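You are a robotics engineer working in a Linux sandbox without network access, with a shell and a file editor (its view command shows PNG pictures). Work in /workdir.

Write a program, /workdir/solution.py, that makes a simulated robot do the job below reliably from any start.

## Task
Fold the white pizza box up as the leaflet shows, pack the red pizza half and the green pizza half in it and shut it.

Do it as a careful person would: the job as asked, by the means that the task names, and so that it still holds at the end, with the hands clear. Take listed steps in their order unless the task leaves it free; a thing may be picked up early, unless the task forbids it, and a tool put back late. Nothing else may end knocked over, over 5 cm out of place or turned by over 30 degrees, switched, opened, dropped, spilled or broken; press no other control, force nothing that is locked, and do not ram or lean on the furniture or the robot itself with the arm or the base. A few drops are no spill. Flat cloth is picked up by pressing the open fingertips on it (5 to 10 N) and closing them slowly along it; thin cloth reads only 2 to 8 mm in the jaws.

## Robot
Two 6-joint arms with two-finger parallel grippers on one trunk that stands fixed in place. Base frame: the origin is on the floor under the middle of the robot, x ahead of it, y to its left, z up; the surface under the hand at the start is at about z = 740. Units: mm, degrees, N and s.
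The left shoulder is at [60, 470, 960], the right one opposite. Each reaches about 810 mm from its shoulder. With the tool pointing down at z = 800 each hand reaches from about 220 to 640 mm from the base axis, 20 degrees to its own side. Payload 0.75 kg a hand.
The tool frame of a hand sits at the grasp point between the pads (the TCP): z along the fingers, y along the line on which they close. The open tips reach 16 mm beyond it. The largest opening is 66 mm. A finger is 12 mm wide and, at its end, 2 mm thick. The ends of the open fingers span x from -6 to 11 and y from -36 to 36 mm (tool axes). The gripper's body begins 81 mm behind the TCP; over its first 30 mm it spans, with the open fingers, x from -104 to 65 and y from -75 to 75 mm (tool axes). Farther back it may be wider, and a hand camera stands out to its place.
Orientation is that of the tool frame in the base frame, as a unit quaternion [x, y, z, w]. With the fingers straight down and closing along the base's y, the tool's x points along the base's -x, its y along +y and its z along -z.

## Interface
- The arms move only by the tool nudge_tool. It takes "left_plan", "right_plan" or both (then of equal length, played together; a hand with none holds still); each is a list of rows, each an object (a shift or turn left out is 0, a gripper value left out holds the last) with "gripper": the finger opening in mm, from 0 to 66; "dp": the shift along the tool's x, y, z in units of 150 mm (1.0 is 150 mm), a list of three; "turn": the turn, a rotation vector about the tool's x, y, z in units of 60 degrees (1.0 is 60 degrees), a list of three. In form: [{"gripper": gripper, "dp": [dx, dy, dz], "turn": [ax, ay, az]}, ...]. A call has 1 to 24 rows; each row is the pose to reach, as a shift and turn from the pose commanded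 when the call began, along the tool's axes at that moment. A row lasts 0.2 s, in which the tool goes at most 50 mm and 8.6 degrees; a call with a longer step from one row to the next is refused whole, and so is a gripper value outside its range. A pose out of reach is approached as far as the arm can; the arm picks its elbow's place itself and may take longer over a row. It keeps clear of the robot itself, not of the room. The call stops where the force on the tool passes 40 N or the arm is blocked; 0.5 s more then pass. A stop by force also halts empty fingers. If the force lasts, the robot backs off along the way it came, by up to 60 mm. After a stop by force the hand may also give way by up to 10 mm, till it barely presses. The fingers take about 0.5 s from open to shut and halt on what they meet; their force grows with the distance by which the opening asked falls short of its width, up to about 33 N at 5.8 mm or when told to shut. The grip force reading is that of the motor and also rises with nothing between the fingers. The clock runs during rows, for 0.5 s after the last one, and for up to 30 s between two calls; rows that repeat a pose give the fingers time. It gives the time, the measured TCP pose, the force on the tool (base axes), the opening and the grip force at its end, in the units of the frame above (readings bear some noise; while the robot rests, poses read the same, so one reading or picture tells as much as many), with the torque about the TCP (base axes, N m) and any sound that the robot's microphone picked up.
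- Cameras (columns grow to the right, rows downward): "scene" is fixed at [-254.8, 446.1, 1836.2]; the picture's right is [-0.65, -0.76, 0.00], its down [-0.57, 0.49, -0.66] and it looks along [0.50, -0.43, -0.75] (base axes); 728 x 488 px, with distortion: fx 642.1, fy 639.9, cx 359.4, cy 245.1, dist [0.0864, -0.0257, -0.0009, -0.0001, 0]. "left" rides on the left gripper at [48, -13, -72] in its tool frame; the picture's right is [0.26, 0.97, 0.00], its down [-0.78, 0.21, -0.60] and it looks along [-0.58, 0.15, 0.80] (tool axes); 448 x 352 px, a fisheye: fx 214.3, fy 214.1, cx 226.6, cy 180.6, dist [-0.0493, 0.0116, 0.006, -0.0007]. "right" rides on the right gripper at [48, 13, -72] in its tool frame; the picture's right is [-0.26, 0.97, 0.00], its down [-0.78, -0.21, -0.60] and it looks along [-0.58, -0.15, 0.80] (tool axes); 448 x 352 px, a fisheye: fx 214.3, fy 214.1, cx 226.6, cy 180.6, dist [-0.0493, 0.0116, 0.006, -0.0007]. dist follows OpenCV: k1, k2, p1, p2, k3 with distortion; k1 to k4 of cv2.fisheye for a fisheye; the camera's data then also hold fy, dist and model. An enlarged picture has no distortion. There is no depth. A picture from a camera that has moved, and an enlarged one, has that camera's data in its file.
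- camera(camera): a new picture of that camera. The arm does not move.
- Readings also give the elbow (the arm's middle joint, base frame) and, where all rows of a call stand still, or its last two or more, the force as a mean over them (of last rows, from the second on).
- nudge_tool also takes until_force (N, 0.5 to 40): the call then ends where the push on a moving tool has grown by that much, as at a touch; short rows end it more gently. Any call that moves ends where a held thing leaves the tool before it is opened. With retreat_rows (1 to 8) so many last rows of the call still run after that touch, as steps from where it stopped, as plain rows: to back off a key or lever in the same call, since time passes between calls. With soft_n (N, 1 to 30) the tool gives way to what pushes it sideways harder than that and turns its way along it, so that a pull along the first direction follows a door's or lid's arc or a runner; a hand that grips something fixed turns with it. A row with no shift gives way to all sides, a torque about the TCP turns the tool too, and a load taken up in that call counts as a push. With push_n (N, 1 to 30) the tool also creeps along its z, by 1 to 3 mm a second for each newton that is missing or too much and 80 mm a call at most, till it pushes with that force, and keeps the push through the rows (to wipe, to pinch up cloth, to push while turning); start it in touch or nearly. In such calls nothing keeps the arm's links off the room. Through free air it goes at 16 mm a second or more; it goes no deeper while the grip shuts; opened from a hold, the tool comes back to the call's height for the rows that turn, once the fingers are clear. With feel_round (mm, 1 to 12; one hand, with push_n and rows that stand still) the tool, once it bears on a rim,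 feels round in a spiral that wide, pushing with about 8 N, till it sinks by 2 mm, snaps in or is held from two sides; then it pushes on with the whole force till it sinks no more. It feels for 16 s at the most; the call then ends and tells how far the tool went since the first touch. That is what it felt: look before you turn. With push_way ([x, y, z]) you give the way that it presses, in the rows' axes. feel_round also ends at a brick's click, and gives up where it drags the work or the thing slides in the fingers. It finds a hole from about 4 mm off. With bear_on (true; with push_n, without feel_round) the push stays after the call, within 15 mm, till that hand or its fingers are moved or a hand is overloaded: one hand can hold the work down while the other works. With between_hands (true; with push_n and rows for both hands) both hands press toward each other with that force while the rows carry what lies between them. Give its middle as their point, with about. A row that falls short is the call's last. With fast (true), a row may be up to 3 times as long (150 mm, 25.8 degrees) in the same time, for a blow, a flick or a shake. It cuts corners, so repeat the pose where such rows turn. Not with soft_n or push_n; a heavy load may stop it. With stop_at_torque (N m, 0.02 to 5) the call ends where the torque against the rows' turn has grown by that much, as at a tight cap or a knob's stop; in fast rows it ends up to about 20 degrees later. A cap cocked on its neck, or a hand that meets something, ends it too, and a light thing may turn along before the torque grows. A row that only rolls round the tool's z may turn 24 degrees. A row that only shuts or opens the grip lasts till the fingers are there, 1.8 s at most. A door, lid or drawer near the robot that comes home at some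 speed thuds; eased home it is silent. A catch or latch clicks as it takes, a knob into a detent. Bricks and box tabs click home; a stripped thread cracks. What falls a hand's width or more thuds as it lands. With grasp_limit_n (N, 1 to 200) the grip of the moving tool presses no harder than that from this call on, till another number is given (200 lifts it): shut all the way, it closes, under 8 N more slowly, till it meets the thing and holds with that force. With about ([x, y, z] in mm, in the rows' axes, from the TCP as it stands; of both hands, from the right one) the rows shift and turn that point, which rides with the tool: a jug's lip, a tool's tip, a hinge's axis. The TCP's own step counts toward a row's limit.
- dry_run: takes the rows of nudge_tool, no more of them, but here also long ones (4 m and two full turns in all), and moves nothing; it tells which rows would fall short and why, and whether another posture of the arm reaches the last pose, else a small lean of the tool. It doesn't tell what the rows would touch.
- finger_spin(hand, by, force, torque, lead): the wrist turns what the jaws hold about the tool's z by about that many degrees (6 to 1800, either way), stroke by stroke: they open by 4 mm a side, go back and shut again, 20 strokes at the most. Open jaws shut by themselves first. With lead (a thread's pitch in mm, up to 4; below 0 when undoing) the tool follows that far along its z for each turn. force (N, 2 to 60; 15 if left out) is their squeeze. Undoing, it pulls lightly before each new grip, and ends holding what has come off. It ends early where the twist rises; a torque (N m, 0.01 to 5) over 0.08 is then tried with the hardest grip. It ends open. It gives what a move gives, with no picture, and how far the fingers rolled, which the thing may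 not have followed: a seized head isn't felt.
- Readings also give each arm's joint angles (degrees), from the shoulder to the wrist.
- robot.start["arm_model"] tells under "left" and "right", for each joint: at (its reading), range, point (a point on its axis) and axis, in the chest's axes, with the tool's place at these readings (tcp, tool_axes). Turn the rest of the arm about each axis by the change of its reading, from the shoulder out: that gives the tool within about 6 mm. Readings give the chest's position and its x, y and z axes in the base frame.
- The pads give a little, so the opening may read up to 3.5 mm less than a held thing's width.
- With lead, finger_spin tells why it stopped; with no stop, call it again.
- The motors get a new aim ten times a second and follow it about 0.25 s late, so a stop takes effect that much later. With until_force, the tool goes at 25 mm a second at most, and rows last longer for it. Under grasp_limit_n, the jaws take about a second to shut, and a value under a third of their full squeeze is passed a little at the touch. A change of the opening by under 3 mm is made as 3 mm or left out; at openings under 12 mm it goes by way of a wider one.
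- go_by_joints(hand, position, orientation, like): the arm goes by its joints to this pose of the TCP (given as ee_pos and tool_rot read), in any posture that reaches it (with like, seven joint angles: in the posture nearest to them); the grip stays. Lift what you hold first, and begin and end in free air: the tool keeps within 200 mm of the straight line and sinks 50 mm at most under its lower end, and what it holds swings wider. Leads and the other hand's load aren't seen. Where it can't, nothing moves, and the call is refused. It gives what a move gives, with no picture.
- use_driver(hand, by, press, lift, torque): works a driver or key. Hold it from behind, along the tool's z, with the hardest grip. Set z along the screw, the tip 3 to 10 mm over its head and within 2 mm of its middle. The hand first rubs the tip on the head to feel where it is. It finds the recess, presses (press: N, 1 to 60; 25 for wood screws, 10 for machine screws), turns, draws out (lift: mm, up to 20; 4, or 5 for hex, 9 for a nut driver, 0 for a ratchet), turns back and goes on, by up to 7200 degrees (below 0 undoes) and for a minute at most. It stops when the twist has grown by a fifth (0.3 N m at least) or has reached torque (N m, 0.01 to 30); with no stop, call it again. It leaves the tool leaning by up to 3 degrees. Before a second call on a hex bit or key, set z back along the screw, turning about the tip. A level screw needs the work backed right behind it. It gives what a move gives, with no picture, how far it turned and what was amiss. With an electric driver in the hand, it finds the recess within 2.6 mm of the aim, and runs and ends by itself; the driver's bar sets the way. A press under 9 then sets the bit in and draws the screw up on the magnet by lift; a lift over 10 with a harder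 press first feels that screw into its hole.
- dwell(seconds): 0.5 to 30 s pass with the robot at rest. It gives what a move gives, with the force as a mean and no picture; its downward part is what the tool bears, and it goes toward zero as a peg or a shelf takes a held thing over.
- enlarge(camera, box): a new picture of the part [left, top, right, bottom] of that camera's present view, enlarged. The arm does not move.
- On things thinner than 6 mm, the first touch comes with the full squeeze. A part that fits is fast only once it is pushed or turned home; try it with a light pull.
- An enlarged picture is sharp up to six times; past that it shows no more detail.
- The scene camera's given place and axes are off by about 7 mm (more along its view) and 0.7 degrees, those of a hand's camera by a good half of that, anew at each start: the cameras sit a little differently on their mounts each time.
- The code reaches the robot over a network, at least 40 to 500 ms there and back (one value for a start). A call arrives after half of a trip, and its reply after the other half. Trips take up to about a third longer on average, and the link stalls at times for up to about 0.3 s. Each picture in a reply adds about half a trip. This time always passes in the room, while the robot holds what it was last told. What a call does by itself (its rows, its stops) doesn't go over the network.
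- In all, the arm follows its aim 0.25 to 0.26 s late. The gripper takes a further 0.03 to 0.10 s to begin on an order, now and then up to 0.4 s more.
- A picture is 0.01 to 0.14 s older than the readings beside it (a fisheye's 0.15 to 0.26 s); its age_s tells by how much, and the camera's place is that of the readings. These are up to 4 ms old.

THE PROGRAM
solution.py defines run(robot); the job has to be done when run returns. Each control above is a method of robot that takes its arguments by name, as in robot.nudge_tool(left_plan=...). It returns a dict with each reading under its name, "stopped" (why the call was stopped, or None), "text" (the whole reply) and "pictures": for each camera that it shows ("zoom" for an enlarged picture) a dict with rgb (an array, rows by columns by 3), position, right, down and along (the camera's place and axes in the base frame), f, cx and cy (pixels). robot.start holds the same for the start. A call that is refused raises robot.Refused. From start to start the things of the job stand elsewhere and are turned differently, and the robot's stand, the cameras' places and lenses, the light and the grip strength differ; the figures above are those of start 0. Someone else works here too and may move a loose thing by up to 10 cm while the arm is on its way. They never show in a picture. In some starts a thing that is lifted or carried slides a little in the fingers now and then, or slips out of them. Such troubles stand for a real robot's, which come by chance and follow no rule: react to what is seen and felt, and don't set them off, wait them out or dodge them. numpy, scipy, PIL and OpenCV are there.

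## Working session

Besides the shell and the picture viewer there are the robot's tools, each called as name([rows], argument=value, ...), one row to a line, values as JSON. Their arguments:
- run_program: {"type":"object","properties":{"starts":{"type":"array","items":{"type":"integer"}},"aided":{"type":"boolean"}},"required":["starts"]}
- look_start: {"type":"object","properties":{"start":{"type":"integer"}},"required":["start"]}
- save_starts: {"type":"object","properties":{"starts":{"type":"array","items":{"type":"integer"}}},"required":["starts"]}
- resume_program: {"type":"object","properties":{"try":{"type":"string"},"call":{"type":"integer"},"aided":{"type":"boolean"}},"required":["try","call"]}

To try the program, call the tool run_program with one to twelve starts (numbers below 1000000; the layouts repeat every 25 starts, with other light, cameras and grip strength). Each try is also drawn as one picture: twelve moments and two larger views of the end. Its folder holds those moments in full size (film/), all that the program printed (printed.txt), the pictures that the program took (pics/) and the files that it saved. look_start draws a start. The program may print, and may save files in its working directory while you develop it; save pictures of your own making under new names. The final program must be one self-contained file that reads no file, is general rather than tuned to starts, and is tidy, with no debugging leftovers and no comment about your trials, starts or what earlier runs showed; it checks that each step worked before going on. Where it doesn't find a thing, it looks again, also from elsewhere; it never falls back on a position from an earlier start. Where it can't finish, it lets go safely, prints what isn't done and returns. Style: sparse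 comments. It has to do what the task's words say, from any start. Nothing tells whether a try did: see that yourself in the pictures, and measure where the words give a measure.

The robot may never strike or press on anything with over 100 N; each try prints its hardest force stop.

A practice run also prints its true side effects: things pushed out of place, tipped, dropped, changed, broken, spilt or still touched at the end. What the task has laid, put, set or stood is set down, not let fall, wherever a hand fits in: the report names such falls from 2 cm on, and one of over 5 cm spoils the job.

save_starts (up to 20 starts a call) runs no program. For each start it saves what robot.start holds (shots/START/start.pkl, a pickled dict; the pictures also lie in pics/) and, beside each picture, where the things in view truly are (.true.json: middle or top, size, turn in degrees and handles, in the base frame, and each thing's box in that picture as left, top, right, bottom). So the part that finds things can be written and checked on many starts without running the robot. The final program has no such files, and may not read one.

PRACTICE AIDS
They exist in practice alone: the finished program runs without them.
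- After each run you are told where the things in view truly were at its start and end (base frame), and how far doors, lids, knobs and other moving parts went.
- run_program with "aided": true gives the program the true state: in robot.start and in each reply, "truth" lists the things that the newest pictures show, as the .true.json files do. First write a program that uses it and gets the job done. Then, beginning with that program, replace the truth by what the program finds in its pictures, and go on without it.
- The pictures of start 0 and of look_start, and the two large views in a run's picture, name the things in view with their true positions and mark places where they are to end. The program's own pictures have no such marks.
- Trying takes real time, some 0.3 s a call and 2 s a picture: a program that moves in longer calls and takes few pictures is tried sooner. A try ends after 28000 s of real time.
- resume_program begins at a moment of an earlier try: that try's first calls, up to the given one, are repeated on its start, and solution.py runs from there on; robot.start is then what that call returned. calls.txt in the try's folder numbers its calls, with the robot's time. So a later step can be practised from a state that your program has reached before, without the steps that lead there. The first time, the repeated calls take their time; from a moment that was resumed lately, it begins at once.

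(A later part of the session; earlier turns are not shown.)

run_program(starts=[619,700,701,705,709,710,711,714,715,716,717,719])

```text
start 619: the program ran to its end; ended at 1171 s after 642 calls; force stops 0; side effects: none; picture: runs/094_start619/film.png
truly, at the start (base frame, mm): white pizza box middle [299.0, 118.0, 741.0], turned -170.0 degrees; red pizza half middle [545.0, 37.0, 756.0], turned 78.0 degrees; white pizza box inside top [299.0, 117.0, 743.0], turned -170.0 degrees; green pizza half middle [526.0, -51.0, 756.0], turned -102.0 degrees; white pizza box left front ear middle [380.0, 228.0, 741.0], turned to -0.0 degrees (shut 90.0, open 0.0); white pizza box left side middle [396.0, 136.0, 741.0], turned to -0.0 degrees (shut 90.0, open 0.0); white pizza box front wall middle [283.0, 209.0, 741.0], turned to -0.0 degrees (shut 90.0, open 0.0); white pizza box wall top middle [278.0, 234.0, 741.0], turned to -0.0 degrees (shut 90.0, open 0.0); white pizza box inner wall middle [274.0, 259.0, 741.0], turned to -0.0 degrees (shut 90.0, open 0.0); white pizza box left back ear middle [412.0, 46.0, 741.0], turned to 0.0 degrees (shut 90.0, open 0.0); white pizza box back wall middle [315.0, 28.0, 741.0], turned to -0.0 degrees (shut 90.0, open 0.0); white pizza box right lid wing middle [243.0, -75.0, 741.0], turned to 0.0 degrees (shut 90.0, open 0.0); white pizza box right front ear middle [185.0, 194.0, 741.0], turned to -0.0 degrees (shut 90.0, open 0.0); white pizza box lid middle [330.0, -57.0, 741.0], turned to -0.0 degrees (shut 90.0, open 0.0); white pizza box right side middle [201.0, 101.0, 741.0], turned to -0.0 degrees (shut 90.0, open 0.0); white pizza box lid flap middle [344.0, -138.0, 741.0], turned to 0.0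 degrees (shut 90.0, open 0.0)
truly, at the end (base frame, mm): white pizza box middle [330.0, 15.0, 741.0], turned -179.0 degrees; white pizza box inside top [330.0, 13.0, 743.0], turned -179.0 degrees; white pizza box wall top middle [330.0, 81.0, 787.0], turned to 88.6 degrees (shut 90.0, open 0.0); white pizza box lid flap middle [330.0, 73.0, 772.0], turned to 88.1 degrees (shut 90.0, open 0.0); white pizza box lid middle [331.0, 8.0, 788.0], turned to 91.1 degrees (shut 90.0, open 0.0); white pizza box front wall middle [330.0, 84.0, 764.0], turned to 89.3 degrees (shut 90.0, open 0.0); white pizza box right lid wing middle [261.0, 10.0, 772.0], turned to 96.9 degrees (shut 90.0, open 0.0); white pizza box back wall middle [331.0, -55.0, 764.0], turned to 87.1 degrees (shut 90.0, open 0.0); white pizza box left side middle [406.0, 16.0, 764.0], turned to 91.5 degrees (shut 90.0, open 0.0); white pizza box right side middle [254.0, 14.0, 764.0], turned to 90.2 degrees (shut 90.0, open 0.0); toy serving board middle [538.0, -7.0, 744.0], turned -103.0 degrees; parasol canopy middle [348.0, -435.0, 760.0], turned -90.0 degrees; parasol pole middle [493.0, -460.0, 806.0], turned -90.0 degrees; peg strip middle [493.0, -460.0, 748.0], turned 90.0 degrees; pizza box leaflet middle [735.0, 12.0, 873.0], turned -93.0 degrees
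truly, parts that move: white pizza box left front ear turns from 90 (shut) to 0 (open) degrees: -0 at the start, -75.7 to 152.6 on the way, 89.6 at the end; white pizza box left side turns from 90 (shut) to 0 (open) degrees: -0 at the start, -0 to 159.8 on the way, 91.5 at the end; white pizza box front wall turns from 90 (shut) to 0 (open) degrees: -0 at the start, -0 to 90.7 on the way, 89.3 at the end; white pizza box wall top turns from 90 (shut) to 0 (open) degrees: -0 at the start, -0 to 98.1 on the way, 88.6 at the end; white pizza box inner wall turns from 90 (shut) to 0 (open) degrees: -0 at the start, -0 to 109.2 on the way, 90.5 at the end; white pizza box left back ear turns from 90 (shut) to 0 (open) degrees: 0 at the start, -75.6 to 154.2 on the way, 89.4 at the end; white pizza box back wall turns from 90 (shut) to 0 (open) degrees: -0 at the start, -0.6 to 90.6 on the way, 87.1 at the end; white pizza box right lid wing turns from 90 (shut) to 0 (open) degrees: 0 at the start, 0 to 163.5 on the way, 96.9 at the end
The box is folded, packed and shut.

start 700: the program ran to its end; ended at 1111 s after 706 calls; force stops 0; side effects: none; picture: runs/094_start700/film.png
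truly, at the start (base frame, mm): white pizza box middle [352.0, 75.0, 741.0], turned 160.0 degrees; red pizza half middle [593.0, -29.0, 756.0], turned 91.0 degrees; white pizza box inside top [351.0, 73.0, 743.0], turned 160.0 degrees; green pizza half middle [594.0, -119.0, 756.0], turned -89.0 degrees; white pizza box right front ear middle [292.0, 197.0, 741.0], turned to -0.0 degrees (shut 90.0, open 0.0); white pizza box right side middle [259.0, 109.0, 741.0], turned to -0.0 degrees (shut 90.0, open 0.0); white pizza box front wall middle [384.0, 160.0, 741.0], turned to -0.0 degrees (shut 90.0, open 0.0); white pizza box lid middle [290.0, -92.0, 741.0], turned to -0.0 degrees (shut 90.0, open 0.0); white pizza box wall top middle [393.0, 185.0, 741.0], turned to -0.0 degrees (shut 90.0, open 0.0); white pizza box inner wall middle [402.0, 209.0, 741.0], turned to 0.0 degrees (shut 90.0, open 0.0); white pizza box lid flap middle [261.0, -169.0, 741.0], turned to 0.0 degrees (shut 90.0, open 0.0); white pizza box right lid wing middle [205.0, -64.0, 741.0], turned to 0.0 degrees (shut 90.0, open 0.0); white pizza box back wall middle [320.0, -11.0, 741.0], turned to -0.0 degrees (shut 90.0, open 0.0); white pizza box left lid wing middle [372.0, -126.0, 741.0], turned to 0.0 degrees (shut 90.0, open 0.0); white pizza box right back ear middle [227.0, 24.0, 741.0], turned to 0.0 degrees (shut 90.0, open 0.0); white pizza box left front ear middle [478.0, 128.0, 741.0], turned to -0.0 degrees (shut 90.0, open 0.0)
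truly, at the end (base frame, mm): white pizza box middle [330.0, 16.0, 741.0], turned -180.0 degrees; white pizza box inside top [330.0, 15.0, 743.0], turned -180.0 degrees; white pizza box wall top middle [330.0, 82.0, 787.0], turned to 86.7 degrees (shut 90.0, open 0.0); white pizza box lid flap middle [330.0, 74.0, 772.0], turned to 87.7 degrees (shut 90.0, open 0.0); white pizza box lid middle [330.0, 9.0, 788.0], turned to 91.5 degrees (shut 90.0, open 0.0); white pizza box front wall middle [330.0, 86.0, 764.0], turned to 89.3 degrees (shut 90.0, open 0.0); white pizza box inner wall middle [330.0, 79.0, 765.0], turned to 92.4 degrees (shut 90.0, open 0.0); white pizza box right lid wing middle [258.0, 12.0, 771.0], turned to 89.7 degrees (shut 90.0, open 0.0); white pizza box back wall middle [331.0, -54.0, 764.0], turned to 87.1 degrees (shut 90.0, open 0.0); white pizza box left side middle [407.0, 17.0, 764.0], turned to 90.6 degrees (shut 90.0, open 0.0); white pizza box right side middle [253.0, 16.0, 764.0], turned to 89.0 degrees (shut 90.0, open 0.0); white pizza box right back ear middle [279.0, -50.0, 764.0], turned to 89.3 degrees (shut 90.0, open 0.0); toy serving board middle [585.0, -67.0, 744.0], turned -88.0 degrees; parasol canopy middle [398.0, -435.0, 760.0], turned -90.0 degrees; parasol pole middle [543.0, -460.0, 806.0], turned -90.0 degrees; peg strip middle [543.0, -460.0, 748.0], turned 90.0 degrees
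truly, parts that move: white pizza box right front ear turns from 90 (shut) to 0 (open) degrees: -0 at the start, -65.4 to 156.3 on the way, 89.6 at the end; white pizza box right side turns from 90 (shut) to 0 (open) degrees: -0 at the start, -0 to 156.7 on the way, 89 at the end; white pizza box front wall turns from 90 (shut) to 0 (open) degrees: -0 at the start, -0 to 90.1 on the way, 89.3 at the end; white pizza box lid turns from 90 (shut) to 0 (open) degrees: -0 at the start, -0.1 to 91.5 on the way, 91.5 at the end; white pizza box wall top turns from 90 (shut) to 0 (open) degrees: -0 at the start, -0 to 98.6 on the way, 86.7 at the end; white pizza box inner wall turns from 90 (shut) to 0 (open) degrees: 0 at the start, 0 to 109.3 on the way, 92.4 at the end; white pizza box lid flap turns from 90 (shut) to 0 (open) degrees: 0 at the start, 0 to 111 on the way, 87.7 at the end; white pizza box right lid wing turns from 90 (shut) to 0 (open) degrees: 0 at the start, 0 to 151.2 on the way, 89.7 at the end
red: a finger came down on it
The box is folded, packed and shut.

start 701: the program ran to its end; ended at 1069 s after 637 calls; force stops 0; side effects: none; picture: runs/094_start701/film.png
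truly, at the start (base frame, mm): white pizza box middle [365.0, 109.0, 741.0], turned -169.0 degrees; red pizza half middle [598.0, 112.0, 756.0], turned 86.0 degrees; white pizza box inside top [366.0, 108.0, 743.0], turned -169.0 degrees; green pizza half middle [591.0, 22.0, 756.0], turned -94.0 degrees; white pizza box right lid wing middle [314.0, -86.0, 741.0], turned to 0.0 degrees (shut 90.0, open 0.0); white pizza box lid middle [401.0, -65.0, 741.0], turned to -0.0 degrees (shut 90.0, open 0.0); white pizza box right back ear middle [287.0, 0.0, 741.0], turned to 0.0 degrees (shut 90.0, open 0.0); white pizza box back wall middle [384.0, 19.0, 741.0], turned to -0.0 degrees (shut 90.0, open 0.0); white pizza box lid flap middle [417.0, -146.0, 741.0], turned to 0.0 degrees (shut 90.0, open 0.0); white pizza box left lid wing middle [488.0, -50.0, 741.0], turned to 0.0 degrees (shut 90.0, open 0.0); white pizza box front wall middle [347.0, 199.0, 741.0], turned to -0.0 degrees (shut 90.0, open 0.0); white pizza box wall top middle [342.0, 225.0, 741.0], turned to -0.0 degrees (shut 90.0, open 0.0); white pizza box inner wall middle [337.0, 250.0, 741.0], turned to 0.0 degrees (shut 90.0, open 0.0); white pizza box right side middle [268.0, 90.0, 741.0], turned to -0.0 degrees (shut 90.0, open 0.0); white pizza box left front ear middle [444.0, 221.0, 741.0], turned to -0.0 degrees (shut 90.0, open 0.0); white pizza box left back ear middle [481.0, 40.0, 741.0], turned to 0.0 degrees (shut 90.0, open 0.0)
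truly, at the end (base frame, mm): white pizza box inside top [325.0, 3.0, 743.0], turned 180.0 degrees; white pizza box wall top middle [326.0, 71.0, 787.0], turned to 88.7 degrees (shut 90.0, open 0.0); white pizza box lid flap middle [326.0, 62.0, 768.0], turned to 86.7 degrees (shut 90.0, open 0.0); white pizza box lid middle [325.0, -3.0, 786.0], turned to 92.8 degrees (shut 90.0, open 0.0); white pizza box front wall middle [326.0, 74.0, 764.0], turned to 89.3 degrees (shut 90.0, open 0.0); white pizza box inner wall middle [326.0, 67.0, 764.0], turned to 90.4 degrees (shut 90.0, open 0.0); white pizza box right front ear middle [277.0, 71.0, 764.0], turned to 89.6 degrees (shut 90.0, open 0.0); white pizza box back wall middle [325.0, -66.0, 764.0], turned to 87.2 degrees (shut 90.0, open 0.0); white pizza box right lid wing middle [255.0, 1.0, 770.0], turned to 97.0 degrees (shut 90.0, open 0.0); white pizza box left side middle [401.0, 4.0, 764.0], turned to 91.5 degrees (shut 90.0, open 0.0); white pizza box right side middle [249.0, 5.0, 764.0], turned to 89.1 degrees (shut 90.0, open 0.0); parasol canopy middle [398.0, -435.0, 760.0], turned -90.0 degrees; toy serving board middle [594.0, 55.0, 744.0], turned -94.0 degrees; parasol pole middle [543.0, -460.0, 806.0], turned -90.0 degrees; peg strip middle [543.0, -460.0, 748.0], turned 90.0 degrees
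truly, parts that move: white pizza box right lid wing turns from 90 (shut) to 0 (open) degrees: 0 at the start, 0 to 165.7 on the way, 97 at the end; white pizza box lid turns from 90 (shut) to 0 (open) degrees: -0 at the start, -0.1 to 92.8 on the way, 92.8 at the end; white pizza box right back ear turns from 90 (shut) to 0 (open) degrees: 0 at the start, -65.5 to 153.5 on the way, 89.3 at the end; white pizza box back wall turns from 90 (shut) to 0 (open) degrees: -0 at the start, -0.6 to 90.6 on the way, 87.2 at the end; white pizza box lid flap turns from 90 (shut) to 0 (open) degrees: 0 at the start, 0 to 104.4 on the way, 86.7 at the end; white pizza box left lid wing turns from 90 (shut) to 0 (open) degrees: 0 at the start, 0 to 168.3 on the way, 96.8 at the end; white pizza box front wall turns from 90 (shut) to 0 (open) degrees: -0 at the start, -0 to 89.9 on the way, 89.3 at the end; white pizza box wall top turns from 90 (shut) to 0 (open) degrees: -0 at the start, -0 to 98.2 on the way, 88.7 at the end
green: the green half is not where it was
The box is folded, packed and shut.

start 705: the program ran to its end; ended at 1826 s after 1082 calls; force stops 0; side effects: none; picture: runs/094_start705/film.png
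truly, at the start (base frame, mm): white pizza box middle [385.0, -11.0, 741.0], turned -175.0 degrees; red pizza half middle [587.0, 28.0, 756.0], turned 97.0 degrees; white pizza box inside top [386.0, -13.0, 743.0], turned -175.0 degrees; green pizza half middle [598.0, -61.0, 756.0], turned -83.0 degrees; white pizza box lid middle [400.0, -189.0, 741.0], turned to -0.0 degrees (shut 90.0, open 0.0); white pizza box inner wall middle [374.0, 132.0, 741.0], turned to 0.0 degrees (shut 90.0, open 0.0); white pizza box back wall middle [393.0, -102.0, 741.0], turned to -0.0 degrees (shut 90.0, open 0.0); white pizza box wall top middle [376.0, 106.0, 741.0], turned to -0.0 degrees (shut 90.0, open 0.0); white pizza box right lid wing middle [311.0, -198.0, 741.0], turned to 0.0 degrees (shut 90.0, open 0.0); white pizza box right front ear middle [279.0, 75.0, 741.0], turned to -0.0 degrees (shut 90.0, open 0.0); white pizza box front wall middle [378.0, 81.0, 741.0], turned to -0.0 degrees (shut 90.0, open 0.0); white pizza box right back ear middle [294.0, -110.0, 741.0], turned to 0.0 degrees (shut 90.0, open 0.0); white pizza box lid flap middle [406.0, -270.0, 741.0], turned to 0.0 degrees (shut 90.0, open 0.0); white pizza box left lid wing middle [489.0, -184.0, 741.0], turned to 0.0 degrees (shut 90.0, open 0.0); white pizza box left back ear middle [491.0, -94.0, 741.0], turned to 0.0 degrees (shut 90.0, open 0.0); white pizza box left front ear middle [477.0, 91.0, 741.0], turned to -0.0 degrees (shut 90.0, open 0.0)
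truly, at the end (base frame, mm): white pizza box middle [330.0, 9.0, 741.0], turned 179.0 degrees; white pizza box inside top [330.0, 7.0, 743.0], turned 179.0 degrees; white pizza box wall top middle [331.0, 75.0, 787.0], turned to 88.6 degrees (shut 90.0, open 0.0); white pizza box lid flap middle [331.0, 67.0, 772.0], turned to 87.7 degrees (shut 90.0, open 0.0); white pizza box lid middle [330.0, 2.0, 788.0], turned to 91.5 degrees (shut 90.0, open 0.0); white pizza box front wall middle [331.0, 78.0, 764.0], turned to 89.3 degrees (shut 90.0, open 0.0); white pizza box inner wall middle [331.0, 71.0, 764.0], turned to 90.5 degrees (shut 90.0, open 0.0); white pizza box right front ear middle [282.0, 76.0, 764.0], turned to 89.6 degrees (shut 90.0, open 0.0); white pizza box left lid wing middle [401.0, 4.0, 771.0], turned to 93.9 degrees (shut 90.0, open 0.0); white pizza box right lid wing middle [259.0, 6.0, 771.0], turned to 93.7 degrees (shut 90.0, open 0.0); white pizza box back wall middle [329.0, -61.0, 764.0], turned to 87.1 degrees (shut 90.0, open 0.0); white pizza box left side middle [406.0, 8.0, 764.0], turned to 91.7 degrees (shut 90.0, open 0.0); white pizza box right side middle [253.0, 10.0, 764.0], turned to 89.1 degrees (shut 90.0, open 0.0); toy serving board middle [591.0, -17.0, 744.0], turned -82.0 degrees; parasol canopy middle [398.0, -535.0, 760.0], turned -90.0 degrees
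truly, parts that move: white pizza box lid turns from 90 (shut) to 0 (open) degrees: -0 at the start, -0.4 to 91.5 on the way, 91.5 at the end; white pizza box inner wall turns from 90 (shut) to 0 (open) degrees: 0 at the start, 0 to 110.3 on the way, 90.5 at the end; white pizza box back wall turns from 90 (shut) to 0 (open) degrees: -0 at the start, -0.6 to 90.6 on the way, 87.1 at the end; white pizza box wall top turns from 90 (shut) to 0 (open) degrees: -0 at the start, -0 to 98.2 on the way, 88.6 at the end; white pizza box right lid wing turns from 90 (shut) to 0 (open) degrees: 0 at the start, 0 to 159.3 on the way, 93.7 at the end; white pizza box right front ear turns from 90 (shut) to 0 (open) degrees: -0 at the start, -65.1 to 158.7 on the way, 89.6 at the end; white pizza box front wall turns from 90 (shut) to 0 (open) degrees: -0 at the start, -0 to 90 on the way, 89.3 at the end; white pizza box right back ear turns from 90 (shut) to 0 (open) degrees: 0 at the start, -65.1 to 156.8 on the way, 89.3 at the end
The box is folded, packed and shut.

start 709: the program ran to its end; ended at 1185 s after 671 calls; force stops 0; side effects: none; picture: runs/094_start709/film.png
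truly, at the start (base frame, mm): white pizza box middle [383.0, 38.0, 741.0], turned 174.0 degrees; red pizza half middle [574.0, 71.0, 756.0], turned 92.0 degrees; white pizza box inside top [383.0, 36.0, 743.0], turned 174.0 degrees; green pizza half middle [576.0, -19.0, 756.0], turned -88.0 degrees; white pizza box right front ear middle [295.0, 142.0, 741.0], turned to -0.0 degrees (shut 90.0, open 0.0); white pizza box front wall middle [393.0, 129.0, 741.0], turned to -0.0 degrees (shut 90.0, open 0.0); white pizza box wall top middle [396.0, 155.0, 741.0], turned to -0.0 degrees (shut 90.0, open 0.0); white pizza box inner wall middle [399.0, 180.0, 741.0], turned to 0.0 degrees (shut 90.0, open 0.0); white pizza box right side middle [284.0, 49.0, 741.0], turned to -0.0 degrees (shut 90.0, open 0.0); white pizza box right lid wing middle [275.0, -132.0, 741.0], turned to 0.0 degrees (shut 90.0, open 0.0); white pizza box right back ear middle [275.0, -42.0, 741.0], turned to 0.0 degrees (shut 90.0, open 0.0); white pizza box lid middle [364.0, -139.0, 741.0], turned to 0.0 degrees (shut 90.0, open 0.0); white pizza box back wall middle [373.0, -53.0, 741.0], turned to -0.0 degrees (shut 90.0, open 0.0); white pizza box left front ear middle [492.0, 121.0, 741.0], turned to -0.0 degrees (shut 90.0, open 0.0); white pizza box lid flap middle [355.0, -221.0, 741.0], turned to 0.0 degrees (shut 90.0, open 0.0); white pizza box left side middle [482.0, 27.0, 741.0], turned to -0.0 degrees (shut 90.0, open 0.0)
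truly, at the end (base frame, mm): white pizza box inside top [322.0, 9.0, 743.0], turned 180.0 degrees; white pizza box wall top middle [322.0, 77.0, 787.0], turned to 90.3 degrees (shut 90.0, open 0.0); white pizza box lid flap middle [322.0, 69.0, 767.0], turned to 86.4 degrees (shut 90.0, open 0.0); white pizza box lid middle [322.0, 4.0, 786.0], turned to 93.2 degrees (shut 90.0, open 0.0); white pizza box front wall middle [322.0, 81.0, 764.0], turned to 89.3 degrees (shut 90.0, open 0.0); white pizza box inner wall middle [322.0, 73.0, 764.0], turned to 88.8 degrees (shut 90.0, open 0.0); white pizza box back wall middle [322.0, -59.0, 764.0], turned to 87.5 degrees (shut 90.0, open 0.0); white pizza box right lid wing middle [250.0, 7.0, 769.0], turned to 91.3 degrees (shut 90.0, open 0.0); white pizza box left side middle [398.0, 11.0, 764.0], turned to 91.6 degrees (shut 90.0, open 0.0); white pizza box right side middle [245.0, 12.0, 764.0], turned to 89.2 degrees (shut 90.0, open 0.0); toy serving board middle [572.0, 28.0, 744.0], turned -88.0 degrees; parasol canopy middle [398.0, -435.0, 760.0], turned -90.0 degrees; parasol pole middle [543.0, -460.0, 806.0], turned -90.0 degrees; peg strip middle [543.0, -460.0, 748.0], turned 90.0 degrees
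truly, parts that move: white pizza box right front ear turns from 90 (shut) to 0 (open) degrees: -0 at the start, -68.7 to 158.8 on the way, 89.6 at the end; white pizza box front wall turns from 90 (shut) to 0 (open) degrees: -0 at the start, -0 to 90.6 on the way, 89.3 at the end; white pizza box wall top turns from 90 (shut) to 0 (open) degrees: -0 at the start, -0 to 98.9 on the way, 90.3 at the end; white pizza box inner wall turns from 90 (shut) to 0 (open) degrees: 0 at the start, 0 to 109.1 on the way, 88.8 at the end; white pizza box right side turns from 90 (shut) to 0 (open) degrees: -0 at the start, -0 to 157.6 on the way, 89.2 at the end; white pizza box right lid wing turns from 90 (shut) to 0 (open) degrees: 0 at the start, 0 to 154.3 on the way, 91.3 at the end; white pizza box right back ear turns from 90 (shut) to 0 (open) degrees: 0 at the start, -68.6 to 154.9 on the way, 89.4 at the end; white pizza box lid turns from 90 (shut) to 0 (open) degrees: 0 at the start, -0.2 to 93.2 on the way, 93.2 at the end
The box is folded, packed and shut.

start 710: the program ran to its end; ended at 1079 s after 663 calls; force stops 0; side effects: none; picture: runs/094_start710/film.png
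truly, at the start (base frame, mm): white pizza box middle [440.0, -41.0, 741.0], turned -168.0 degrees; red pizza half middle [654.0, -171.0, 756.0], turned -86.0 degrees; white pizza box inside top [441.0, -43.0, 743.0], turned -168.0 degrees; green pizza half middle [648.0, -81.0, 756.0], turned 94.0 degrees; white pizza box right lid wing middle [392.0, -237.0, 741.0], turned to 0.0 degrees (shut 90.0, open 0.0); white pizza box right back ear middle [363.0, -151.0, 741.0], turned to 0.0 degrees (shut 90.0, open 0.0); white pizza box lid middle [478.0, -215.0, 741.0], turned to -0.0 degrees (shut 90.0, open 0.0); white pizza box back wall middle [460.0, -131.0, 741.0], turned to -0.0 degrees (shut 90.0, open 0.0); white pizza box right side middle [343.0, -62.0, 741.0], turned to -0.0 degrees (shut 90.0, open 0.0); white pizza box inner wall middle [410.0, 99.0, 741.0], turned to 0.0 degrees (shut 90.0, open 0.0); white pizza box lid flap middle [495.0, -295.0, 741.0], turned to 0.0 degrees (shut 90.0, open 0.0); white pizza box right front ear middle [324.0, 30.0, 741.0], turned to -0.0 degrees (shut 90.0, open 0.0); white pizza box wall top middle [416.0, 74.0, 741.0], turned to -0.0 degrees (shut 90.0, open 0.0); white pizza box front wall middle [421.0, 49.0, 741.0], turned to -0.0 degrees (shut 90.0, open 0.0); white pizza box left lid wing middle [565.0, -199.0, 741.0], turned to 0.0 degrees (shut 90.0, open 0.0); white pizza box left back ear middle [556.0, -109.0, 741.0], turned to 0.0 degrees (shut 90.0, open 0.0)
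truly, at the end (base frame, mm): white pizza box middle [331.0, 11.0, 741.0], turned 180.0 degrees; white pizza box inside top [331.0, 9.0, 743.0], turned 180.0 degrees; white pizza box wall top middle [331.0, 77.0, 787.0], turned to 89.6 degrees (shut 90.0, open 0.0); white pizza box lid flap middle [331.0, 68.0, 772.0], turned to 88.0 degrees (shut 90.0, open 0.0); white pizza box lid middle [331.0, 3.0, 788.0], turned to 91.2 degrees (shut 90.0, open 0.0); white pizza box front wall middle [331.0, 80.0, 764.0], turned to 89.3 degrees (shut 90.0, open 0.0); white pizza box right front ear middle [283.0, 77.0, 764.0], turned to 89.6 degrees (shut 90.0, open 0.0); white pizza box right lid wing middle [259.0, 7.0, 772.0], turned to 90.8 degrees (shut 90.0, open 0.0); white pizza box back wall middle [330.0, -60.0, 764.0], turned to 87.1 degrees (shut 90.0, open 0.0); white pizza box left side middle [406.0, 10.0, 764.0], turned to 91.6 degrees (shut 90.0, open 0.0); white pizza box right side middle [254.0, 11.0, 764.0], turned to 89.2 degrees (shut 90.0, open 0.0); toy serving board middle [646.0, -110.0, 744.0], turned 94.0 degrees; parasol canopy middle [448.0, -535.0, 760.0], turned -90.0 degrees
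truly, parts that move: white pizza box right lid wing turns from 90 (shut) to 0 (open) degrees: 0 at the start, 0 to 153.6 on the way, 90.8 at the end; white pizza box right back ear turns from 90 (shut) to 0 (open) degrees: 0 at the start, -66.3 to 155.9 on the way, 89.4 at the end; white pizza box lid turns from 90 (shut) to 0 (open) degrees: -0 at the start, -0.1 to 91.2 on the way, 91.2 at the end; white pizza box back wall turns from 90 (shut) to 0 (open) degrees: -0 at the start, -0.5 to 90.6 on the way, 87.1 at the end; white pizza box right side turns from 90 (shut) to 0 (open) degrees: -0 at the start, -0 to 156.9 on the way, 89.2 at the end; white pizza box inner wall turns from 90 (shut) to 0 (open) degrees: 0 at the start, 0 to 109.1 on the way, 89.5 at the end; white pizza box lid flap turns from 90 (shut) to 0 (open) degrees: 0 at the start, 0 to 109.9 on the way, 88 at the end; white pizza box right front ear turns from 90 (shut) to 0 (open) degrees: -0 at the start, -66.3 to 157.9 on the way, 89.6 at the end
The box is folded, packed and shut.

start 711: the program ran to its end; ended at 1110 s after 639 calls; force stops 0; side effects: none; picture: runs/094_start711/film.png
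truly, at the start (base frame, mm): white pizza box middle [363.0, 42.0, 741.0], turned 168.0 degrees; red pizza half middle [560.0, 47.0, 756.0], turned 89.0 degrees; white pizza box inside top [363.0, 40.0, 743.0], turned 168.0 degrees; green pizza half middle [558.0, -42.0, 756.0], turned -91.0 degrees; white pizza box left lid wing middle [412.0, -154.0, 741.0], turned to 0.0 degrees (shut 90.0, open 0.0); white pizza box lid middle [326.0, -132.0, 741.0], turned to -0.0 degrees (shut 90.0, open 0.0); white pizza box left back ear middle [441.0, -68.0, 741.0], turned to 0.0 degrees (shut 90.0, open 0.0); white pizza box back wall middle [344.0, -48.0, 741.0], turned to -0.0 degrees (shut 90.0, open 0.0); white pizza box lid flap middle [308.0, -212.0, 741.0], turned to 0.0 degrees (shut 90.0, open 0.0); white pizza box right lid wing middle [238.0, -116.0, 741.0], turned to 0.0 degrees (shut 90.0, open 0.0); white pizza box left side middle [460.0, 21.0, 741.0], turned to -0.0 degrees (shut 90.0, open 0.0); white pizza box right back ear middle [247.0, -26.0, 741.0], turned to 0.0 degrees (shut 90.0, open 0.0); toy serving board middle [559.0, 3.0, 744.0], turned -91.0 degrees; white pizza box right front ear middle [286.0, 155.0, 741.0], turned to -0.0 degrees (shut 90.0, open 0.0); white pizza box right side middle [266.0, 63.0, 741.0], turned to -0.0 degrees (shut 90.0, open 0.0); white pizza box wall top middle [388.0, 157.0, 741.0], turned to -0.0 degrees (shut 90.0, open 0.0)
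truly, at the end (base frame, mm): white pizza box middle [331.0, 8.0, 741.0], turned 179.0 degrees; white pizza box inside top [331.0, 7.0, 743.0], turned 179.0 degrees; white pizza box wall top middle [332.0, 75.0, 787.0], turned to 87.7 degrees (shut 90.0, open 0.0); white pizza box lid flap middle [332.0, 66.0, 770.0], turned to 87.2 degrees (shut 90.0, open 0.0); white pizza box lid middle [331.0, 1.0, 787.0], turned to 92.2 degrees (shut 90.0, open 0.0); white pizza box front wall middle [332.0, 78.0, 764.0], turned to 89.3 degrees (shut 90.0, open 0.0); white pizza box inner wall middle [332.0, 71.0, 765.0], turned to 91.4 degrees (shut 90.0, open 0.0); white pizza box right lid wing middle [261.0, 5.0, 770.0], turned to 96.8 degrees (shut 90.0, open 0.0); white pizza box back wall middle [330.0, -62.0, 764.0], turned to 87.2 degrees (shut 90.0, open 0.0); white pizza box left side middle [407.0, 8.0, 764.0], turned to 91.4 degrees (shut 90.0, open 0.0); white pizza box right side middle [254.0, 9.0, 764.0], turned to 89.1 degrees (shut 90.0, open 0.0); toy serving board middle [558.0, 0.0, 744.0], turned -91.0 degrees; parasol canopy middle [348.0, -435.0, 760.0], turned -90.0 degrees; parasol pole middle [493.0, -460.0, 806.0], turned -90.0 degrees; peg strip middle [493.0, -460.0, 748.0], turned 90.0 degrees; pizza box leaflet middle [746.0, 17.0, 873.0], turned -91.0 degrees
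truly, parts that move: white pizza box left lid wing turns from 90 (shut) to 0 (open) degrees: 0 at the start, 0 to 168.2 on the way, 98.1 at the end; white pizza box lid turns from 90 (shut) to 0 (open) degrees: -0 at the start, -0.1 to 92.2 on the way, 92.2 at the end; white pizza box left back ear turns from 90 (shut) to 0 (open) degrees: 0 at the start, -75.8 to 152.6 on the way, 89.4 at the end; white pizza box back wall turns from 90 (shut) to 0 (open) degrees: -0 at the start, -0.7 to 90.6 on the way, 87.2 at the end; white pizza box lid flap turns from 90 (shut) to 0 (open) degrees: 0 at the start, 0 to 104.9 on the way, 87.2 at the end; white pizza box right lid wing turns from 90 (shut) to 0 (open) degrees: 0 at the start, 0 to 164.3 on the way, 96.8 at the end; white pizza box left side turns from 90 (shut) to 0 (open) degrees: -0 at the start, -0 to 159.9 on the way, 91.4 at the end; white pizza box right back ear turns from 90 (shut) to 0 (open) degrees: 0 at the start, -65.8 to 158.9 on the way, 89.3 at the end
The box is folded, packed and shut.

start 714: the program ran to its end; ended at 1043 s after 648 calls; force stops 0; side effects: none; picture: runs/094_start714/film.png
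truly, at the start (base frame, mm): white pizza box middle [354.0, 6.0, 741.0], turned 165.0 degrees; red pizza half middle [565.0, 114.0, 756.0], turned 90.0 degrees; white pizza box inside top [354.0, 4.0, 743.0], turned 165.0 degrees; green pizza half middle [565.0, 24.0, 756.0], turned -90.0 degrees; white pizza box inner wall middle [392.0, 144.0, 741.0], turned to 0.0 degrees (shut 90.0, open 0.0); white pizza box wall top middle [385.0, 119.0, 741.0], turned to -0.0 degrees (shut 90.0, open 0.0); white pizza box front wall middle [378.0, 94.0, 741.0], turned to -0.0 degrees (shut 90.0, open 0.0); white pizza box left front ear middle [474.0, 71.0, 741.0], turned to -0.0 degrees (shut 90.0, open 0.0); white pizza box right front ear middle [283.0, 123.0, 741.0], turned to -0.0 degrees (shut 90.0, open 0.0); white pizza box right back ear middle [235.0, -56.0, 741.0], turned to 0.0 degrees (shut 90.0, open 0.0); white pizza box back wall middle [330.0, -83.0, 741.0], turned to -0.0 degrees (shut 90.0, open 0.0); white pizza box right lid wing middle [221.0, -146.0, 741.0], turned to 0.0 degrees (shut 90.0, open 0.0); white pizza box lid middle [307.0, -166.0, 741.0], turned to -0.0 degrees (shut 90.0, open 0.0); white pizza box right side middle [258.0, 32.0, 741.0], turned to -0.0 degrees (shut 90.0, open 0.0); toy serving board middle [565.0, 69.0, 744.0], turned -90.0 degrees; white pizza box left back ear middle [426.0, -108.0, 741.0], turned to 0.0 degrees (shut 90.0, open 0.0)
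truly, at the end (base frame, mm): white pizza box middle [327.0, 11.0, 741.0], turned -180.0 degrees; white pizza box inside top [327.0, 9.0, 743.0], turned -180.0 degrees; white pizza box wall top middle [326.0, 77.0, 787.0], turned to 89.5 degrees (shut 90.0, open 0.0); white pizza box lid flap middle [327.0, 68.0, 771.0], turned to 87.7 degrees (shut 90.0, open 0.0); white pizza box lid middle [327.0, 4.0, 788.0], turned to 91.6 degrees (shut 90.0, open 0.0); white pizza box front wall middle [326.0, 80.0, 764.0], turned to 89.3 degrees (shut 90.0, open 0.0); white pizza box inner wall middle [327.0, 73.0, 764.0], turned to 89.6 degrees (shut 90.0, open 0.0); white pizza box right lid wing middle [255.0, 6.0, 771.0], turned to 92.2 degrees (shut 90.0, open 0.0); white pizza box back wall middle [327.0, -59.0, 764.0], turned to 87.1 degrees (shut 90.0, open 0.0); white pizza box left side middle [403.0, 11.0, 764.0], turned to 91.6 degrees (shut 90.0, open 0.0); white pizza box right side middle [250.0, 10.0, 764.0], turned to 89.2 degrees (shut 90.0, open 0.0); parasol canopy middle [348.0, -385.0, 760.0], turned -90.0 degrees; toy serving board middle [561.0, 52.0, 744.0], turned -89.0 degrees; parasol pole middle [493.0, -410.0, 806.0], turned -90.0 degrees; peg strip middle [493.0, -410.0, 748.0], turned 90.0 degrees; pizza box leaflet middle [745.0, 76.0, 873.0], turned -90.0 degrees
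truly, parts that move: white pizza box inner wall turns from 90 (shut) to 0 (open) degrees: 0 at the start, 0 to 109.2 on the way, 89.6 at the end; white pizza box wall top turns from 90 (shut) to 0 (open) degrees: -0 at the start, -0 to 98.2 on the way, 89.5 at the end; white pizza box front wall turns from 90 (shut) to 0 (open) degrees: -0 at the start, -0 to 90.2 on the way, 89.3 at the end; white pizza box left front ear turns from 90 (shut) to 0 (open) degrees: -0 at the start, -75 to 154.1 on the way, 89.6 at the end; white pizza box right front ear turns from 90 (shut) to 0 (open) degrees: -0 at the start, -69.1 to 156.7 on the way, 89.6 at the end; white pizza box right back ear turns from 90 (shut) to 0 (open) degrees: 0 at the start, -69.1 to 156.4 on the way, 89.3 at the end; white pizza box back wall turns from 90 (shut) to 0 (open) degrees: -0 at the start, -0.6 to 90.6 on the way, 87.1 at the end; white pizza box right lid wing turns from 90 (shut) to 0 (open) degrees: 0 at the start, 0 to 155.6 on the way, 92.2 at the end
The box is folded, packed and shut.

start 715: the program ran to its end; ended at 1049 s after 656 calls; force stops 0; side effects: none; picture: runs/094_start715/film.png
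truly, at the start (base frame, mm): white pizza box middle [343.0, 12.0, 741.0], turned 167.0 degrees; red pizza half middle [564.0, 89.0, 756.0], turned 81.0 degrees; white pizza box inside top [343.0, 11.0, 743.0], turned 167.0 degrees; green pizza half middle [550.0, 0.0, 756.0], turned -99.0 degrees; white pizza box wall top middle [369.0, 127.0, 741.0], turned to -0.0 degrees (shut 90.0, open 0.0); white pizza box front wall middle [364.0, 102.0, 741.0], turned to -0.0 degrees (shut 90.0, open 0.0); white pizza box inner wall middle [375.0, 152.0, 741.0], turned to 0.0 degrees (shut 90.0, open 0.0); white pizza box right front ear middle [268.0, 126.0, 741.0], turned to -0.0 degrees (shut 90.0, open 0.0); white pizza box lid middle [304.0, -162.0, 741.0], turned to -0.0 degrees (shut 90.0, open 0.0); white pizza box back wall middle [323.0, -77.0, 741.0], turned to -0.0 degrees (shut 90.0, open 0.0); white pizza box left lid wing middle [390.0, -184.0, 741.0], turned to 0.0 degrees (shut 90.0, open 0.0); white pizza box lid flap middle [286.0, -242.0, 741.0], turned to 0.0 degrees (shut 90.0, open 0.0); white pizza box right lid wing middle [217.0, -145.0, 741.0], turned to 0.0 degrees (shut 90.0, open 0.0); white pizza box right side middle [247.0, 34.0, 741.0], turned to -0.0 degrees (shut 90.0, open 0.0); white pizza box left back ear middle [420.0, -98.0, 741.0], turned to 0.0 degrees (shut 90.0, open 0.0); white pizza box left front ear middle [461.0, 82.0, 741.0], turned to -0.0 degrees (shut 90.0, open 0.0)
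truly, at the end (base frame, mm): white pizza box middle [331.0, 9.0, 741.0], turned -180.0 degrees; white pizza box inside top [331.0, 7.0, 743.0], turned -180.0 degrees; white pizza box wall top middle [331.0, 75.0, 787.0], turned to 88.9 degrees (shut 90.0, open 0.0); white pizza box lid middle [331.0, 2.0, 786.0], turned to 93.3 degrees (shut 90.0, open 0.0); white pizza box lid flap middle [331.0, 67.0, 767.0], turned to 86.3 degrees (shut 90.0, open 0.0); white pizza box front wall middle [330.0, 79.0, 764.0], turned to 89.3 degrees (shut 90.0, open 0.0); white pizza box inner wall middle [331.0, 71.0, 764.0], turned to 90.2 degrees (shut 90.0, open 0.0); white pizza box right front ear middle [282.0, 75.0, 764.0], turned to 89.6 degrees (shut 90.0, open 0.0); white pizza box right lid wing middle [260.0, 4.0, 769.0], turned to 92.3 degrees (shut 90.0, open 0.0); white pizza box left side middle [407.0, 10.0, 764.0], turned to 91.6 degrees (shut 90.0, open 0.0); white pizza box back wall middle [331.0, -61.0, 764.0], turned to 87.2 degrees (shut 90.0, open 0.0); white pizza box right side middle [254.0, 9.0, 764.0], turned to 89.2 degrees (shut 90.0, open 0.0); parasol canopy middle [348.0, -385.0, 760.0], turned -90.0 degrees; toy serving board middle [554.0, 31.0, 744.0], turned -98.0 degrees; parasol pole middle [493.0, -410.0, 806.0], turned -90.0 degrees; peg strip middle [493.0, -410.0, 748.0], turned 90.0 degrees
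truly, parts that move: white pizza box wall top turns from 90 (shut) to 0 (open) degrees: -0 at the start, -0 to 99.3 on the way, 88.9 at the end; white pizza box front wall turns from 90 (shut) to 0 (open) degrees: -0 at the start, -0 to 90.6 on the way, 89.3 at the end; white pizza box inner wall turns from 90 (shut) to 0 (open) degrees: 0 at the start, -0.8 to 109.3 on the way, 90.2 at the end; white pizza box right front ear turns from 90 (shut) to 0 (open) degrees: -0 at the start, -69.3 to 156.3 on the way, 89.6 at the end; white pizza box lid turns from 90 (shut) to 0 (open) degrees: -0 at the start, -0.2 to 93.3 on the way, 93.3 at the end; white pizza box back wall turns from 90 (shut) to 0 (open) degrees: -0 at the start, -0.6 to 90.6 on the way, 87.2 at the end; white pizza box left lid wing turns from 90 (shut) to 0 (open) degrees: 0 at the start, 0 to 158.7 on the way, 92.5 at the end; white pizza box lid flap turns from 90 (shut) to 0 (open) degrees: 0 at the start, 0 to 107 on the way, 86.3 at the end
The box is folded, packed and shut.

start 716: the program ran to its end; ended at 1251 s after 695 calls; force stops 0; side effects: none; picture: runs/094_start716/film.png
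truly, at the start (base frame, mm): white pizza box middle [335.0, 128.0, 741.0], turned -171.0 degrees; red pizza half middle [557.0, 82.0, 756.0], turned 89.0 degrees; white pizza box inside top [335.0, 126.0, 743.0], turned -171.0 degrees; green pizza half middle [555.0, -8.0, 756.0], turned -91.0 degrees; white pizza box lid flap middle [375.0, -130.0, 741.0], turned to 0.0 degrees (shut 90.0, open 0.0); white pizza box lid middle [362.0, -49.0, 741.0], turned to -0.0 degrees (shut 90.0, open 0.0); white pizza box right lid wing middle [275.0, -65.0, 741.0], turned to 0.0 degrees (shut 90.0, open 0.0); white pizza box left front ear middle [419.0, 236.0, 741.0], turned to -0.0 degrees (shut 90.0, open 0.0); white pizza box inner wall middle [314.0, 269.0, 741.0], turned to 0.0 degrees (shut 90.0, open 0.0); white pizza box left lid wing middle [450.0, -38.0, 741.0], turned to 0.0 degrees (shut 90.0, open 0.0); white pizza box back wall middle [349.0, 37.0, 741.0], turned to -0.0 degrees (shut 90.0, open 0.0); white pizza box wall top middle [317.0, 244.0, 741.0], turned to -0.0 degrees (shut 90.0, open 0.0); white pizza box right back ear middle [251.0, 22.0, 741.0], turned to 0.0 degrees (shut 90.0, open 0.0); white pizza box front wall middle [321.0, 218.0, 741.0], turned to -0.0 degrees (shut 90.0, open 0.0); white pizza box left back ear middle [447.0, 52.0, 741.0], turned to 0.0 degrees (shut 90.0, open 0.0); white pizza box left side middle [433.0, 143.0, 741.0], turned to -0.0 degrees (shut 90.0, open 0.0)
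truly, at the end (base frame, mm): white pizza box middle [331.0, 9.0, 741.0], turned 180.0 degrees; white pizza box inside top [331.0, 7.0, 743.0], turned 180.0 degrees; white pizza box wall top middle [331.0, 75.0, 787.0], turned to 88.1 degrees (shut 90.0, open 0.0); white pizza box lid flap middle [331.0, 66.0, 771.0], turned to 87.5 degrees (shut 90.0, open 0.0); white pizza box lid middle [331.0, 1.0, 788.0], turned to 91.9 degrees (shut 90.0, open 0.0); white pizza box front wall middle [331.0, 78.0, 764.0], turned to 89.4 degrees (shut 90.0, open 0.0); white pizza box inner wall middle [331.0, 71.0, 765.0], turned to 91.0 degrees (shut 90.0, open 0.0); white pizza box right lid wing middle [260.0, 5.0, 771.0], turned to 94.7 degrees (shut 90.0, open 0.0); white pizza box back wall middle [330.0, -62.0, 764.0], turned to 87.1 degrees (shut 90.0, open 0.0); white pizza box left side middle [407.0, 8.0, 764.0], turned to 91.5 degrees (shut 90.0, open 0.0); white pizza box right side middle [255.0, 9.0, 764.0], turned to 91.5 degrees (shut 90.0, open 0.0); parasol canopy middle [348.0, -385.0, 760.0], turned -90.0 degrees; toy serving board middle [557.0, 28.0, 744.0], turned -90.0 degrees; parasol pole middle [493.0, -410.0, 806.0], turned -90.0 degrees; peg strip middle [493.0, -410.0, 748.0], turned 90.0 degrees; pizza box leaflet middle [737.0, 36.0, 873.0], turned -91.0 degrees
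truly, parts that move: white pizza box lid flap turns from 90 (shut) to 0 (open) degrees: 0 at the start, 0 to 110.1 on the way, 87.5 at the end; white pizza box lid turns from 90 (shut) to 0 (open) degrees: -0 at the start, -0.2 to 91.9 on the way, 91.9 at the end; white pizza box right lid wing turns from 90 (shut) to 0 (open) degrees: 0 at the start, 0 to 158.9 on the way, 94.7 at the end; white pizza box left front ear turns from 90 (shut) to 0 (open) degrees: -0 at the start, -74.5 to 153.8 on the way, 89.6 at the end; white pizza box inner wall turns from 90 (shut) to 0 (open) degrees: 0 at the start, 0 to 109.4 on the way, 91 at the end; white pizza box left lid wing turns from 90 (shut) to 0 (open) degrees: 0 at the start, 0 to 164.2 on the way, 97.4 at the end; white pizza box back wall turns from 90 (shut) to 0 (open) degrees: -0 at the start, -0.6 to 90.6 on the way, 87.1 at the end; white pizza box wall top turns from 90 (shut) to 0 (open) degrees: -0 at the start, -0 to 98.1 on the way, 88.1 at the end
green: the green half is not where it was
The box is folded, packed and shut.

start 717: the program ran to its end; ended at 1181 s after 663 calls; force stops 0; side effects: none; picture: runs/094_start717/film.png
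truly, at the start (base frame, mm): white pizza box middle [319.0, -1.0, 741.0], turned -173.0 degrees; red pizza half middle [545.0, 131.0, 756.0], turned 94.0 degrees; white pizza box inside top [319.0, -3.0, 743.0], turned -173.0 degrees; green pizza half middle [551.0, 41.0, 756.0], turned -86.0 degrees; white pizza box right back ear middle [232.0, -104.0, 741.0], turned to 0.0 degrees (shut 90.0, open 0.0); white pizza box back wall middle [330.0, -92.0, 741.0], turned to -0.0 degrees (shut 90.0, open 0.0); white pizza box inner wall middle [300.0, 141.0, 741.0], turned to 0.0 degrees (shut 90.0, open 0.0); white pizza box wall top middle [303.0, 116.0, 741.0], turned to -0.0 degrees (shut 90.0, open 0.0); white pizza box right side middle [220.0, -14.0, 741.0], turned to -0.0 degrees (shut 90.0, open 0.0); white pizza box front wall middle [307.0, 90.0, 741.0], turned to -0.0 degrees (shut 90.0, open 0.0); white pizza box right lid wing middle [254.0, -192.0, 741.0], turned to 0.0 degrees (shut 90.0, open 0.0); white pizza box lid middle [341.0, -178.0, 741.0], turned to -0.0 degrees (shut 90.0, open 0.0); white pizza box left front ear middle [405.0, 105.0, 741.0], turned to -0.0 degrees (shut 90.0, open 0.0); white pizza box right front ear middle [208.0, 80.0, 741.0], turned to -0.0 degrees (shut 90.0, open 0.0); white pizza box left back ear middle [428.0, -79.0, 741.0], turned to 0.0 degrees (shut 90.0, open 0.0); white pizza box left side middle [417.0, 12.0, 741.0], turned to -0.0 degrees (shut 90.0, open 0.0)
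truly, at the end (base frame, mm): white pizza box middle [332.0, 7.0, 741.0], turned 180.0 degrees; white pizza box inside top [332.0, 5.0, 743.0], turned 180.0 degrees; white pizza box wall top middle [332.0, 73.0, 787.0], turned to 88.4 degrees (shut 90.0, open 0.0); white pizza box lid flap middle [332.0, 65.0, 770.0], turned to 87.3 degrees (shut 90.0, open 0.0); white pizza box lid middle [332.0, 0.0, 787.0], turned to 92.1 degrees (shut 90.0, open 0.0); white pizza box front wall middle [332.0, 76.0, 764.0], turned to 89.3 degrees (shut 90.0, open 0.0); white pizza box inner wall middle [332.0, 69.0, 764.0], turned to 90.6 degrees (shut 90.0, open 0.0); white pizza box right lid wing middle [261.0, 3.0, 770.0], turned to 94.4 degrees (shut 90.0, open 0.0); white pizza box back wall middle [332.0, -63.0, 764.0], turned to 87.1 degrees (shut 90.0, open 0.0); white pizza box left side middle [408.0, 7.0, 764.0], turned to 91.4 degrees (shut 90.0, open 0.0); white pizza box right side middle [255.0, 7.0, 764.0], turned to 89.1 degrees (shut 90.0, open 0.0); parasol canopy middle [348.0, -385.0, 760.0], turned -90.0 degrees; toy serving board middle [547.0, 83.0, 744.0], turned -86.0 degrees; parasol pole middle [493.0, -410.0, 806.0], turned -90.0 degrees; peg strip middle [493.0, -410.0, 748.0], turned 90.0 degrees; pizza box leaflet middle [745.0, 75.0, 873.0], turned -88.0 degrees
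truly, parts that move: white pizza box right back ear turns from 90 (shut) to 0 (open) degrees: 0 at the start, -64.6 to 155.3 on the way, 89.3 at the end; white pizza box back wall turns from 90 (shut) to 0 (open) degrees: -0 at the start, -0.6 to 90.6 on the way, 87.1 at the end; white pizza box inner wall turns from 90 (shut) to 0 (open) degrees: 0 at the start, -0.6 to 109.4 on the way, 90.6 at the end; white pizza box wall top turns from 90 (shut) to 0 (open) degrees: -0 at the start, -0.7 to 98.3 on the way, 88.4 at the end; white pizza box right side turns from 90 (shut) to 0 (open) degrees: -0 at the start, -0 to 156.4 on the way, 89.1 at the end; white pizza box front wall turns from 90 (shut) to 0 (open) degrees: -0 at the start, -0 to 89.9 on the way, 89.3 at the end; white pizza box right lid wing turns from 90 (shut) to 0 (open) degrees: 0 at the start, 0 to 160.9 on the way, 94.4 at the end; white pizza box lid turns from 90 (shut) to 0 (open) degrees: -0 at the start, -0.1 to 92.1 on the way, 92.1 at the end
place: the left hand does not reach [462.  27. 785.]
The box is folded, packed and shut.

start 719: the program ran to its end; ended at 1079 s after 666 calls; force stops 0; side effects: none; picture: runs/094_start719/film.png
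truly, at the start (base frame, mm): white pizza box middle [299.0, 118.0, 741.0], turned -170.0 degrees; red pizza half middle [545.0, 37.0, 756.0], turned 78.0 degrees; white pizza box inside top [299.0, 117.0, 743.0], turned -170.0 degrees; green pizza half middle [526.0, -51.0, 756.0], turned -102.0 degrees; white pizza box lid flap middle [344.0, -138.0, 741.0], turned to 0.0 degrees (shut 90.0, open 0.0); white pizza box lid middle [330.0, -57.0, 741.0], turned to -0.0 degrees (shut 90.0, open 0.0); white pizza box left lid wing middle [418.0, -44.0, 741.0], turned to 0.0 degrees (shut 90.0, open 0.0); white pizza box right lid wing middle [243.0, -75.0, 741.0], turned to 0.0 degrees (shut 90.0, open 0.0); white pizza box left front ear middle [380.0, 228.0, 741.0], turned to -0.0 degrees (shut 90.0, open 0.0); white pizza box back wall middle [315.0, 28.0, 741.0], turned to -0.0 degrees (shut 90.0, open 0.0); white pizza box left back ear middle [412.0, 46.0, 741.0], turned to 0.0 degrees (shut 90.0, open 0.0); white pizza box inner wall middle [274.0, 259.0, 741.0], turned to -0.0 degrees (shut 90.0, open 0.0); white pizza box wall top middle [278.0, 234.0, 741.0], turned to -0.0 degrees (shut 90.0, open 0.0); white pizza box right back ear middle [217.0, 11.0, 741.0], turned to 0.0 degrees (shut 90.0, open 0.0); white pizza box front wall middle [283.0, 209.0, 741.0], turned to -0.0 degrees (shut 90.0, open 0.0); white pizza box left side middle [396.0, 136.0, 741.0], turned to -0.0 degrees (shut 90.0, open 0.0)
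truly, at the end (base frame, mm): white pizza box middle [330.0, 15.0, 741.0], turned -179.0 degrees; white pizza box inside top [330.0, 13.0, 743.0], turned -179.0 degrees; white pizza box wall top middle [329.0, 81.0, 787.0], turned to 88.8 degrees (shut 90.0, open 0.0); white pizza box lid flap middle [329.0, 73.0, 768.0], turned to 86.5 degrees (shut 90.0, open 0.0); white pizza box lid middle [330.0, 8.0, 786.0], turned to 93.0 degrees (shut 90.0, open 0.0); white pizza box front wall middle [329.0, 84.0, 764.0], turned to 89.3 degrees (shut 90.0, open 0.0); white pizza box inner wall middle [329.0, 77.0, 764.0], turned to 90.3 degrees (shut 90.0, open 0.0); white pizza box right lid wing middle [258.0, 9.0, 769.0], turned to 90.6 degrees (shut 90.0, open 0.0); white pizza box back wall middle [331.0, -55.0, 764.0], turned to 87.2 degrees (shut 90.0, open 0.0); white pizza box left side middle [406.0, 16.0, 764.0], turned to 91.5 degrees (shut 90.0, open 0.0); white pizza box right side middle [254.0, 13.0, 764.0], turned to 90.4 degrees (shut 90.0, open 0.0); toy serving board middle [534.0, -14.0, 744.0], turned -102.0 degrees; parasol canopy middle [348.0, -435.0, 760.0], turned -90.0 degrees; parasol pole middle [493.0, -460.0, 806.0], turned -90.0 degrees; peg strip middle [493.0, -460.0, 748.0], turned 90.0 degrees; pizza box leaflet middle [735.0, 12.0, 873.0], turned -93.0 degrees
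truly, parts that move: white pizza box lid flap turns from 90 (shut) to 0 (open) degrees: 0 at the start, 0 to 110.8 on the way, 86.5 at the end; white pizza box lid turns from 90 (shut) to 0 (open) degrees: -0 at the start, -0.1 to 93 on the way, 93 at the end; white pizza box left lid wing turns from 90 (shut) to 0 (open) degrees: 0 at the start, 0 to 166 on the way, 96.3 at the end; white pizza box right lid wing turns from 90 (shut) to 0 (open) degrees: 0 at the start, 0 to 152.9 on the way, 90.6 at the end; white pizza box left front ear turns from 90 (shut) to 0 (open) degrees: -0 at the start, -74.3 to 155.8 on the way, 89.6 at the end; white pizza box back wall turns from 90 (shut) to 0 (open) degrees: -0 at the start, -0.6 to 90.6 on the way, 87.2 at the end; white pizza box left back ear turns from 90 (shut) to 0 (open) degrees: 0 at the start, -74.2 to 152.9 on the way, 89.4 at the end; white pizza box inner wall turns from 90 (shut) to 0 (open) degrees: -0 at the start, -0.2 to 109.2 on the way, 90.3 at the end
The box is folded, packed and shut.
```

```bash
cd /workdir; ls runs/094_start705/film; python3 - <<'E'
import glob,cv2,numpy as np
ims=[]
for r in sorted(glob.glob('runs/094_*')):
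    P=sorted(glob.glob(r+'/pics/*_right.png'))
    a=cv2.imread(P[-3]); b=cv2.imread(P[-1])
    im=np.hstack([a[:230,60:400],b[:230,60:400]]); cv2.putText(im,r[-3:],(5,20),0,.7,(0,255,255),2); ims.append(im)
cv2.imwrite('tmp/m.png',np.vstack([np.hstack(ims[k:k+3]) for k in range(0,12,3)]))
E
```

```text
00_0s.png
01_49s.png
02_101s.png
03_172s.png
04_286s.png
05_436s.png
06_612s.png
07_804s.png
08_995s.png
09_1225s.png
10_1514s.png
11_1826s.png
```

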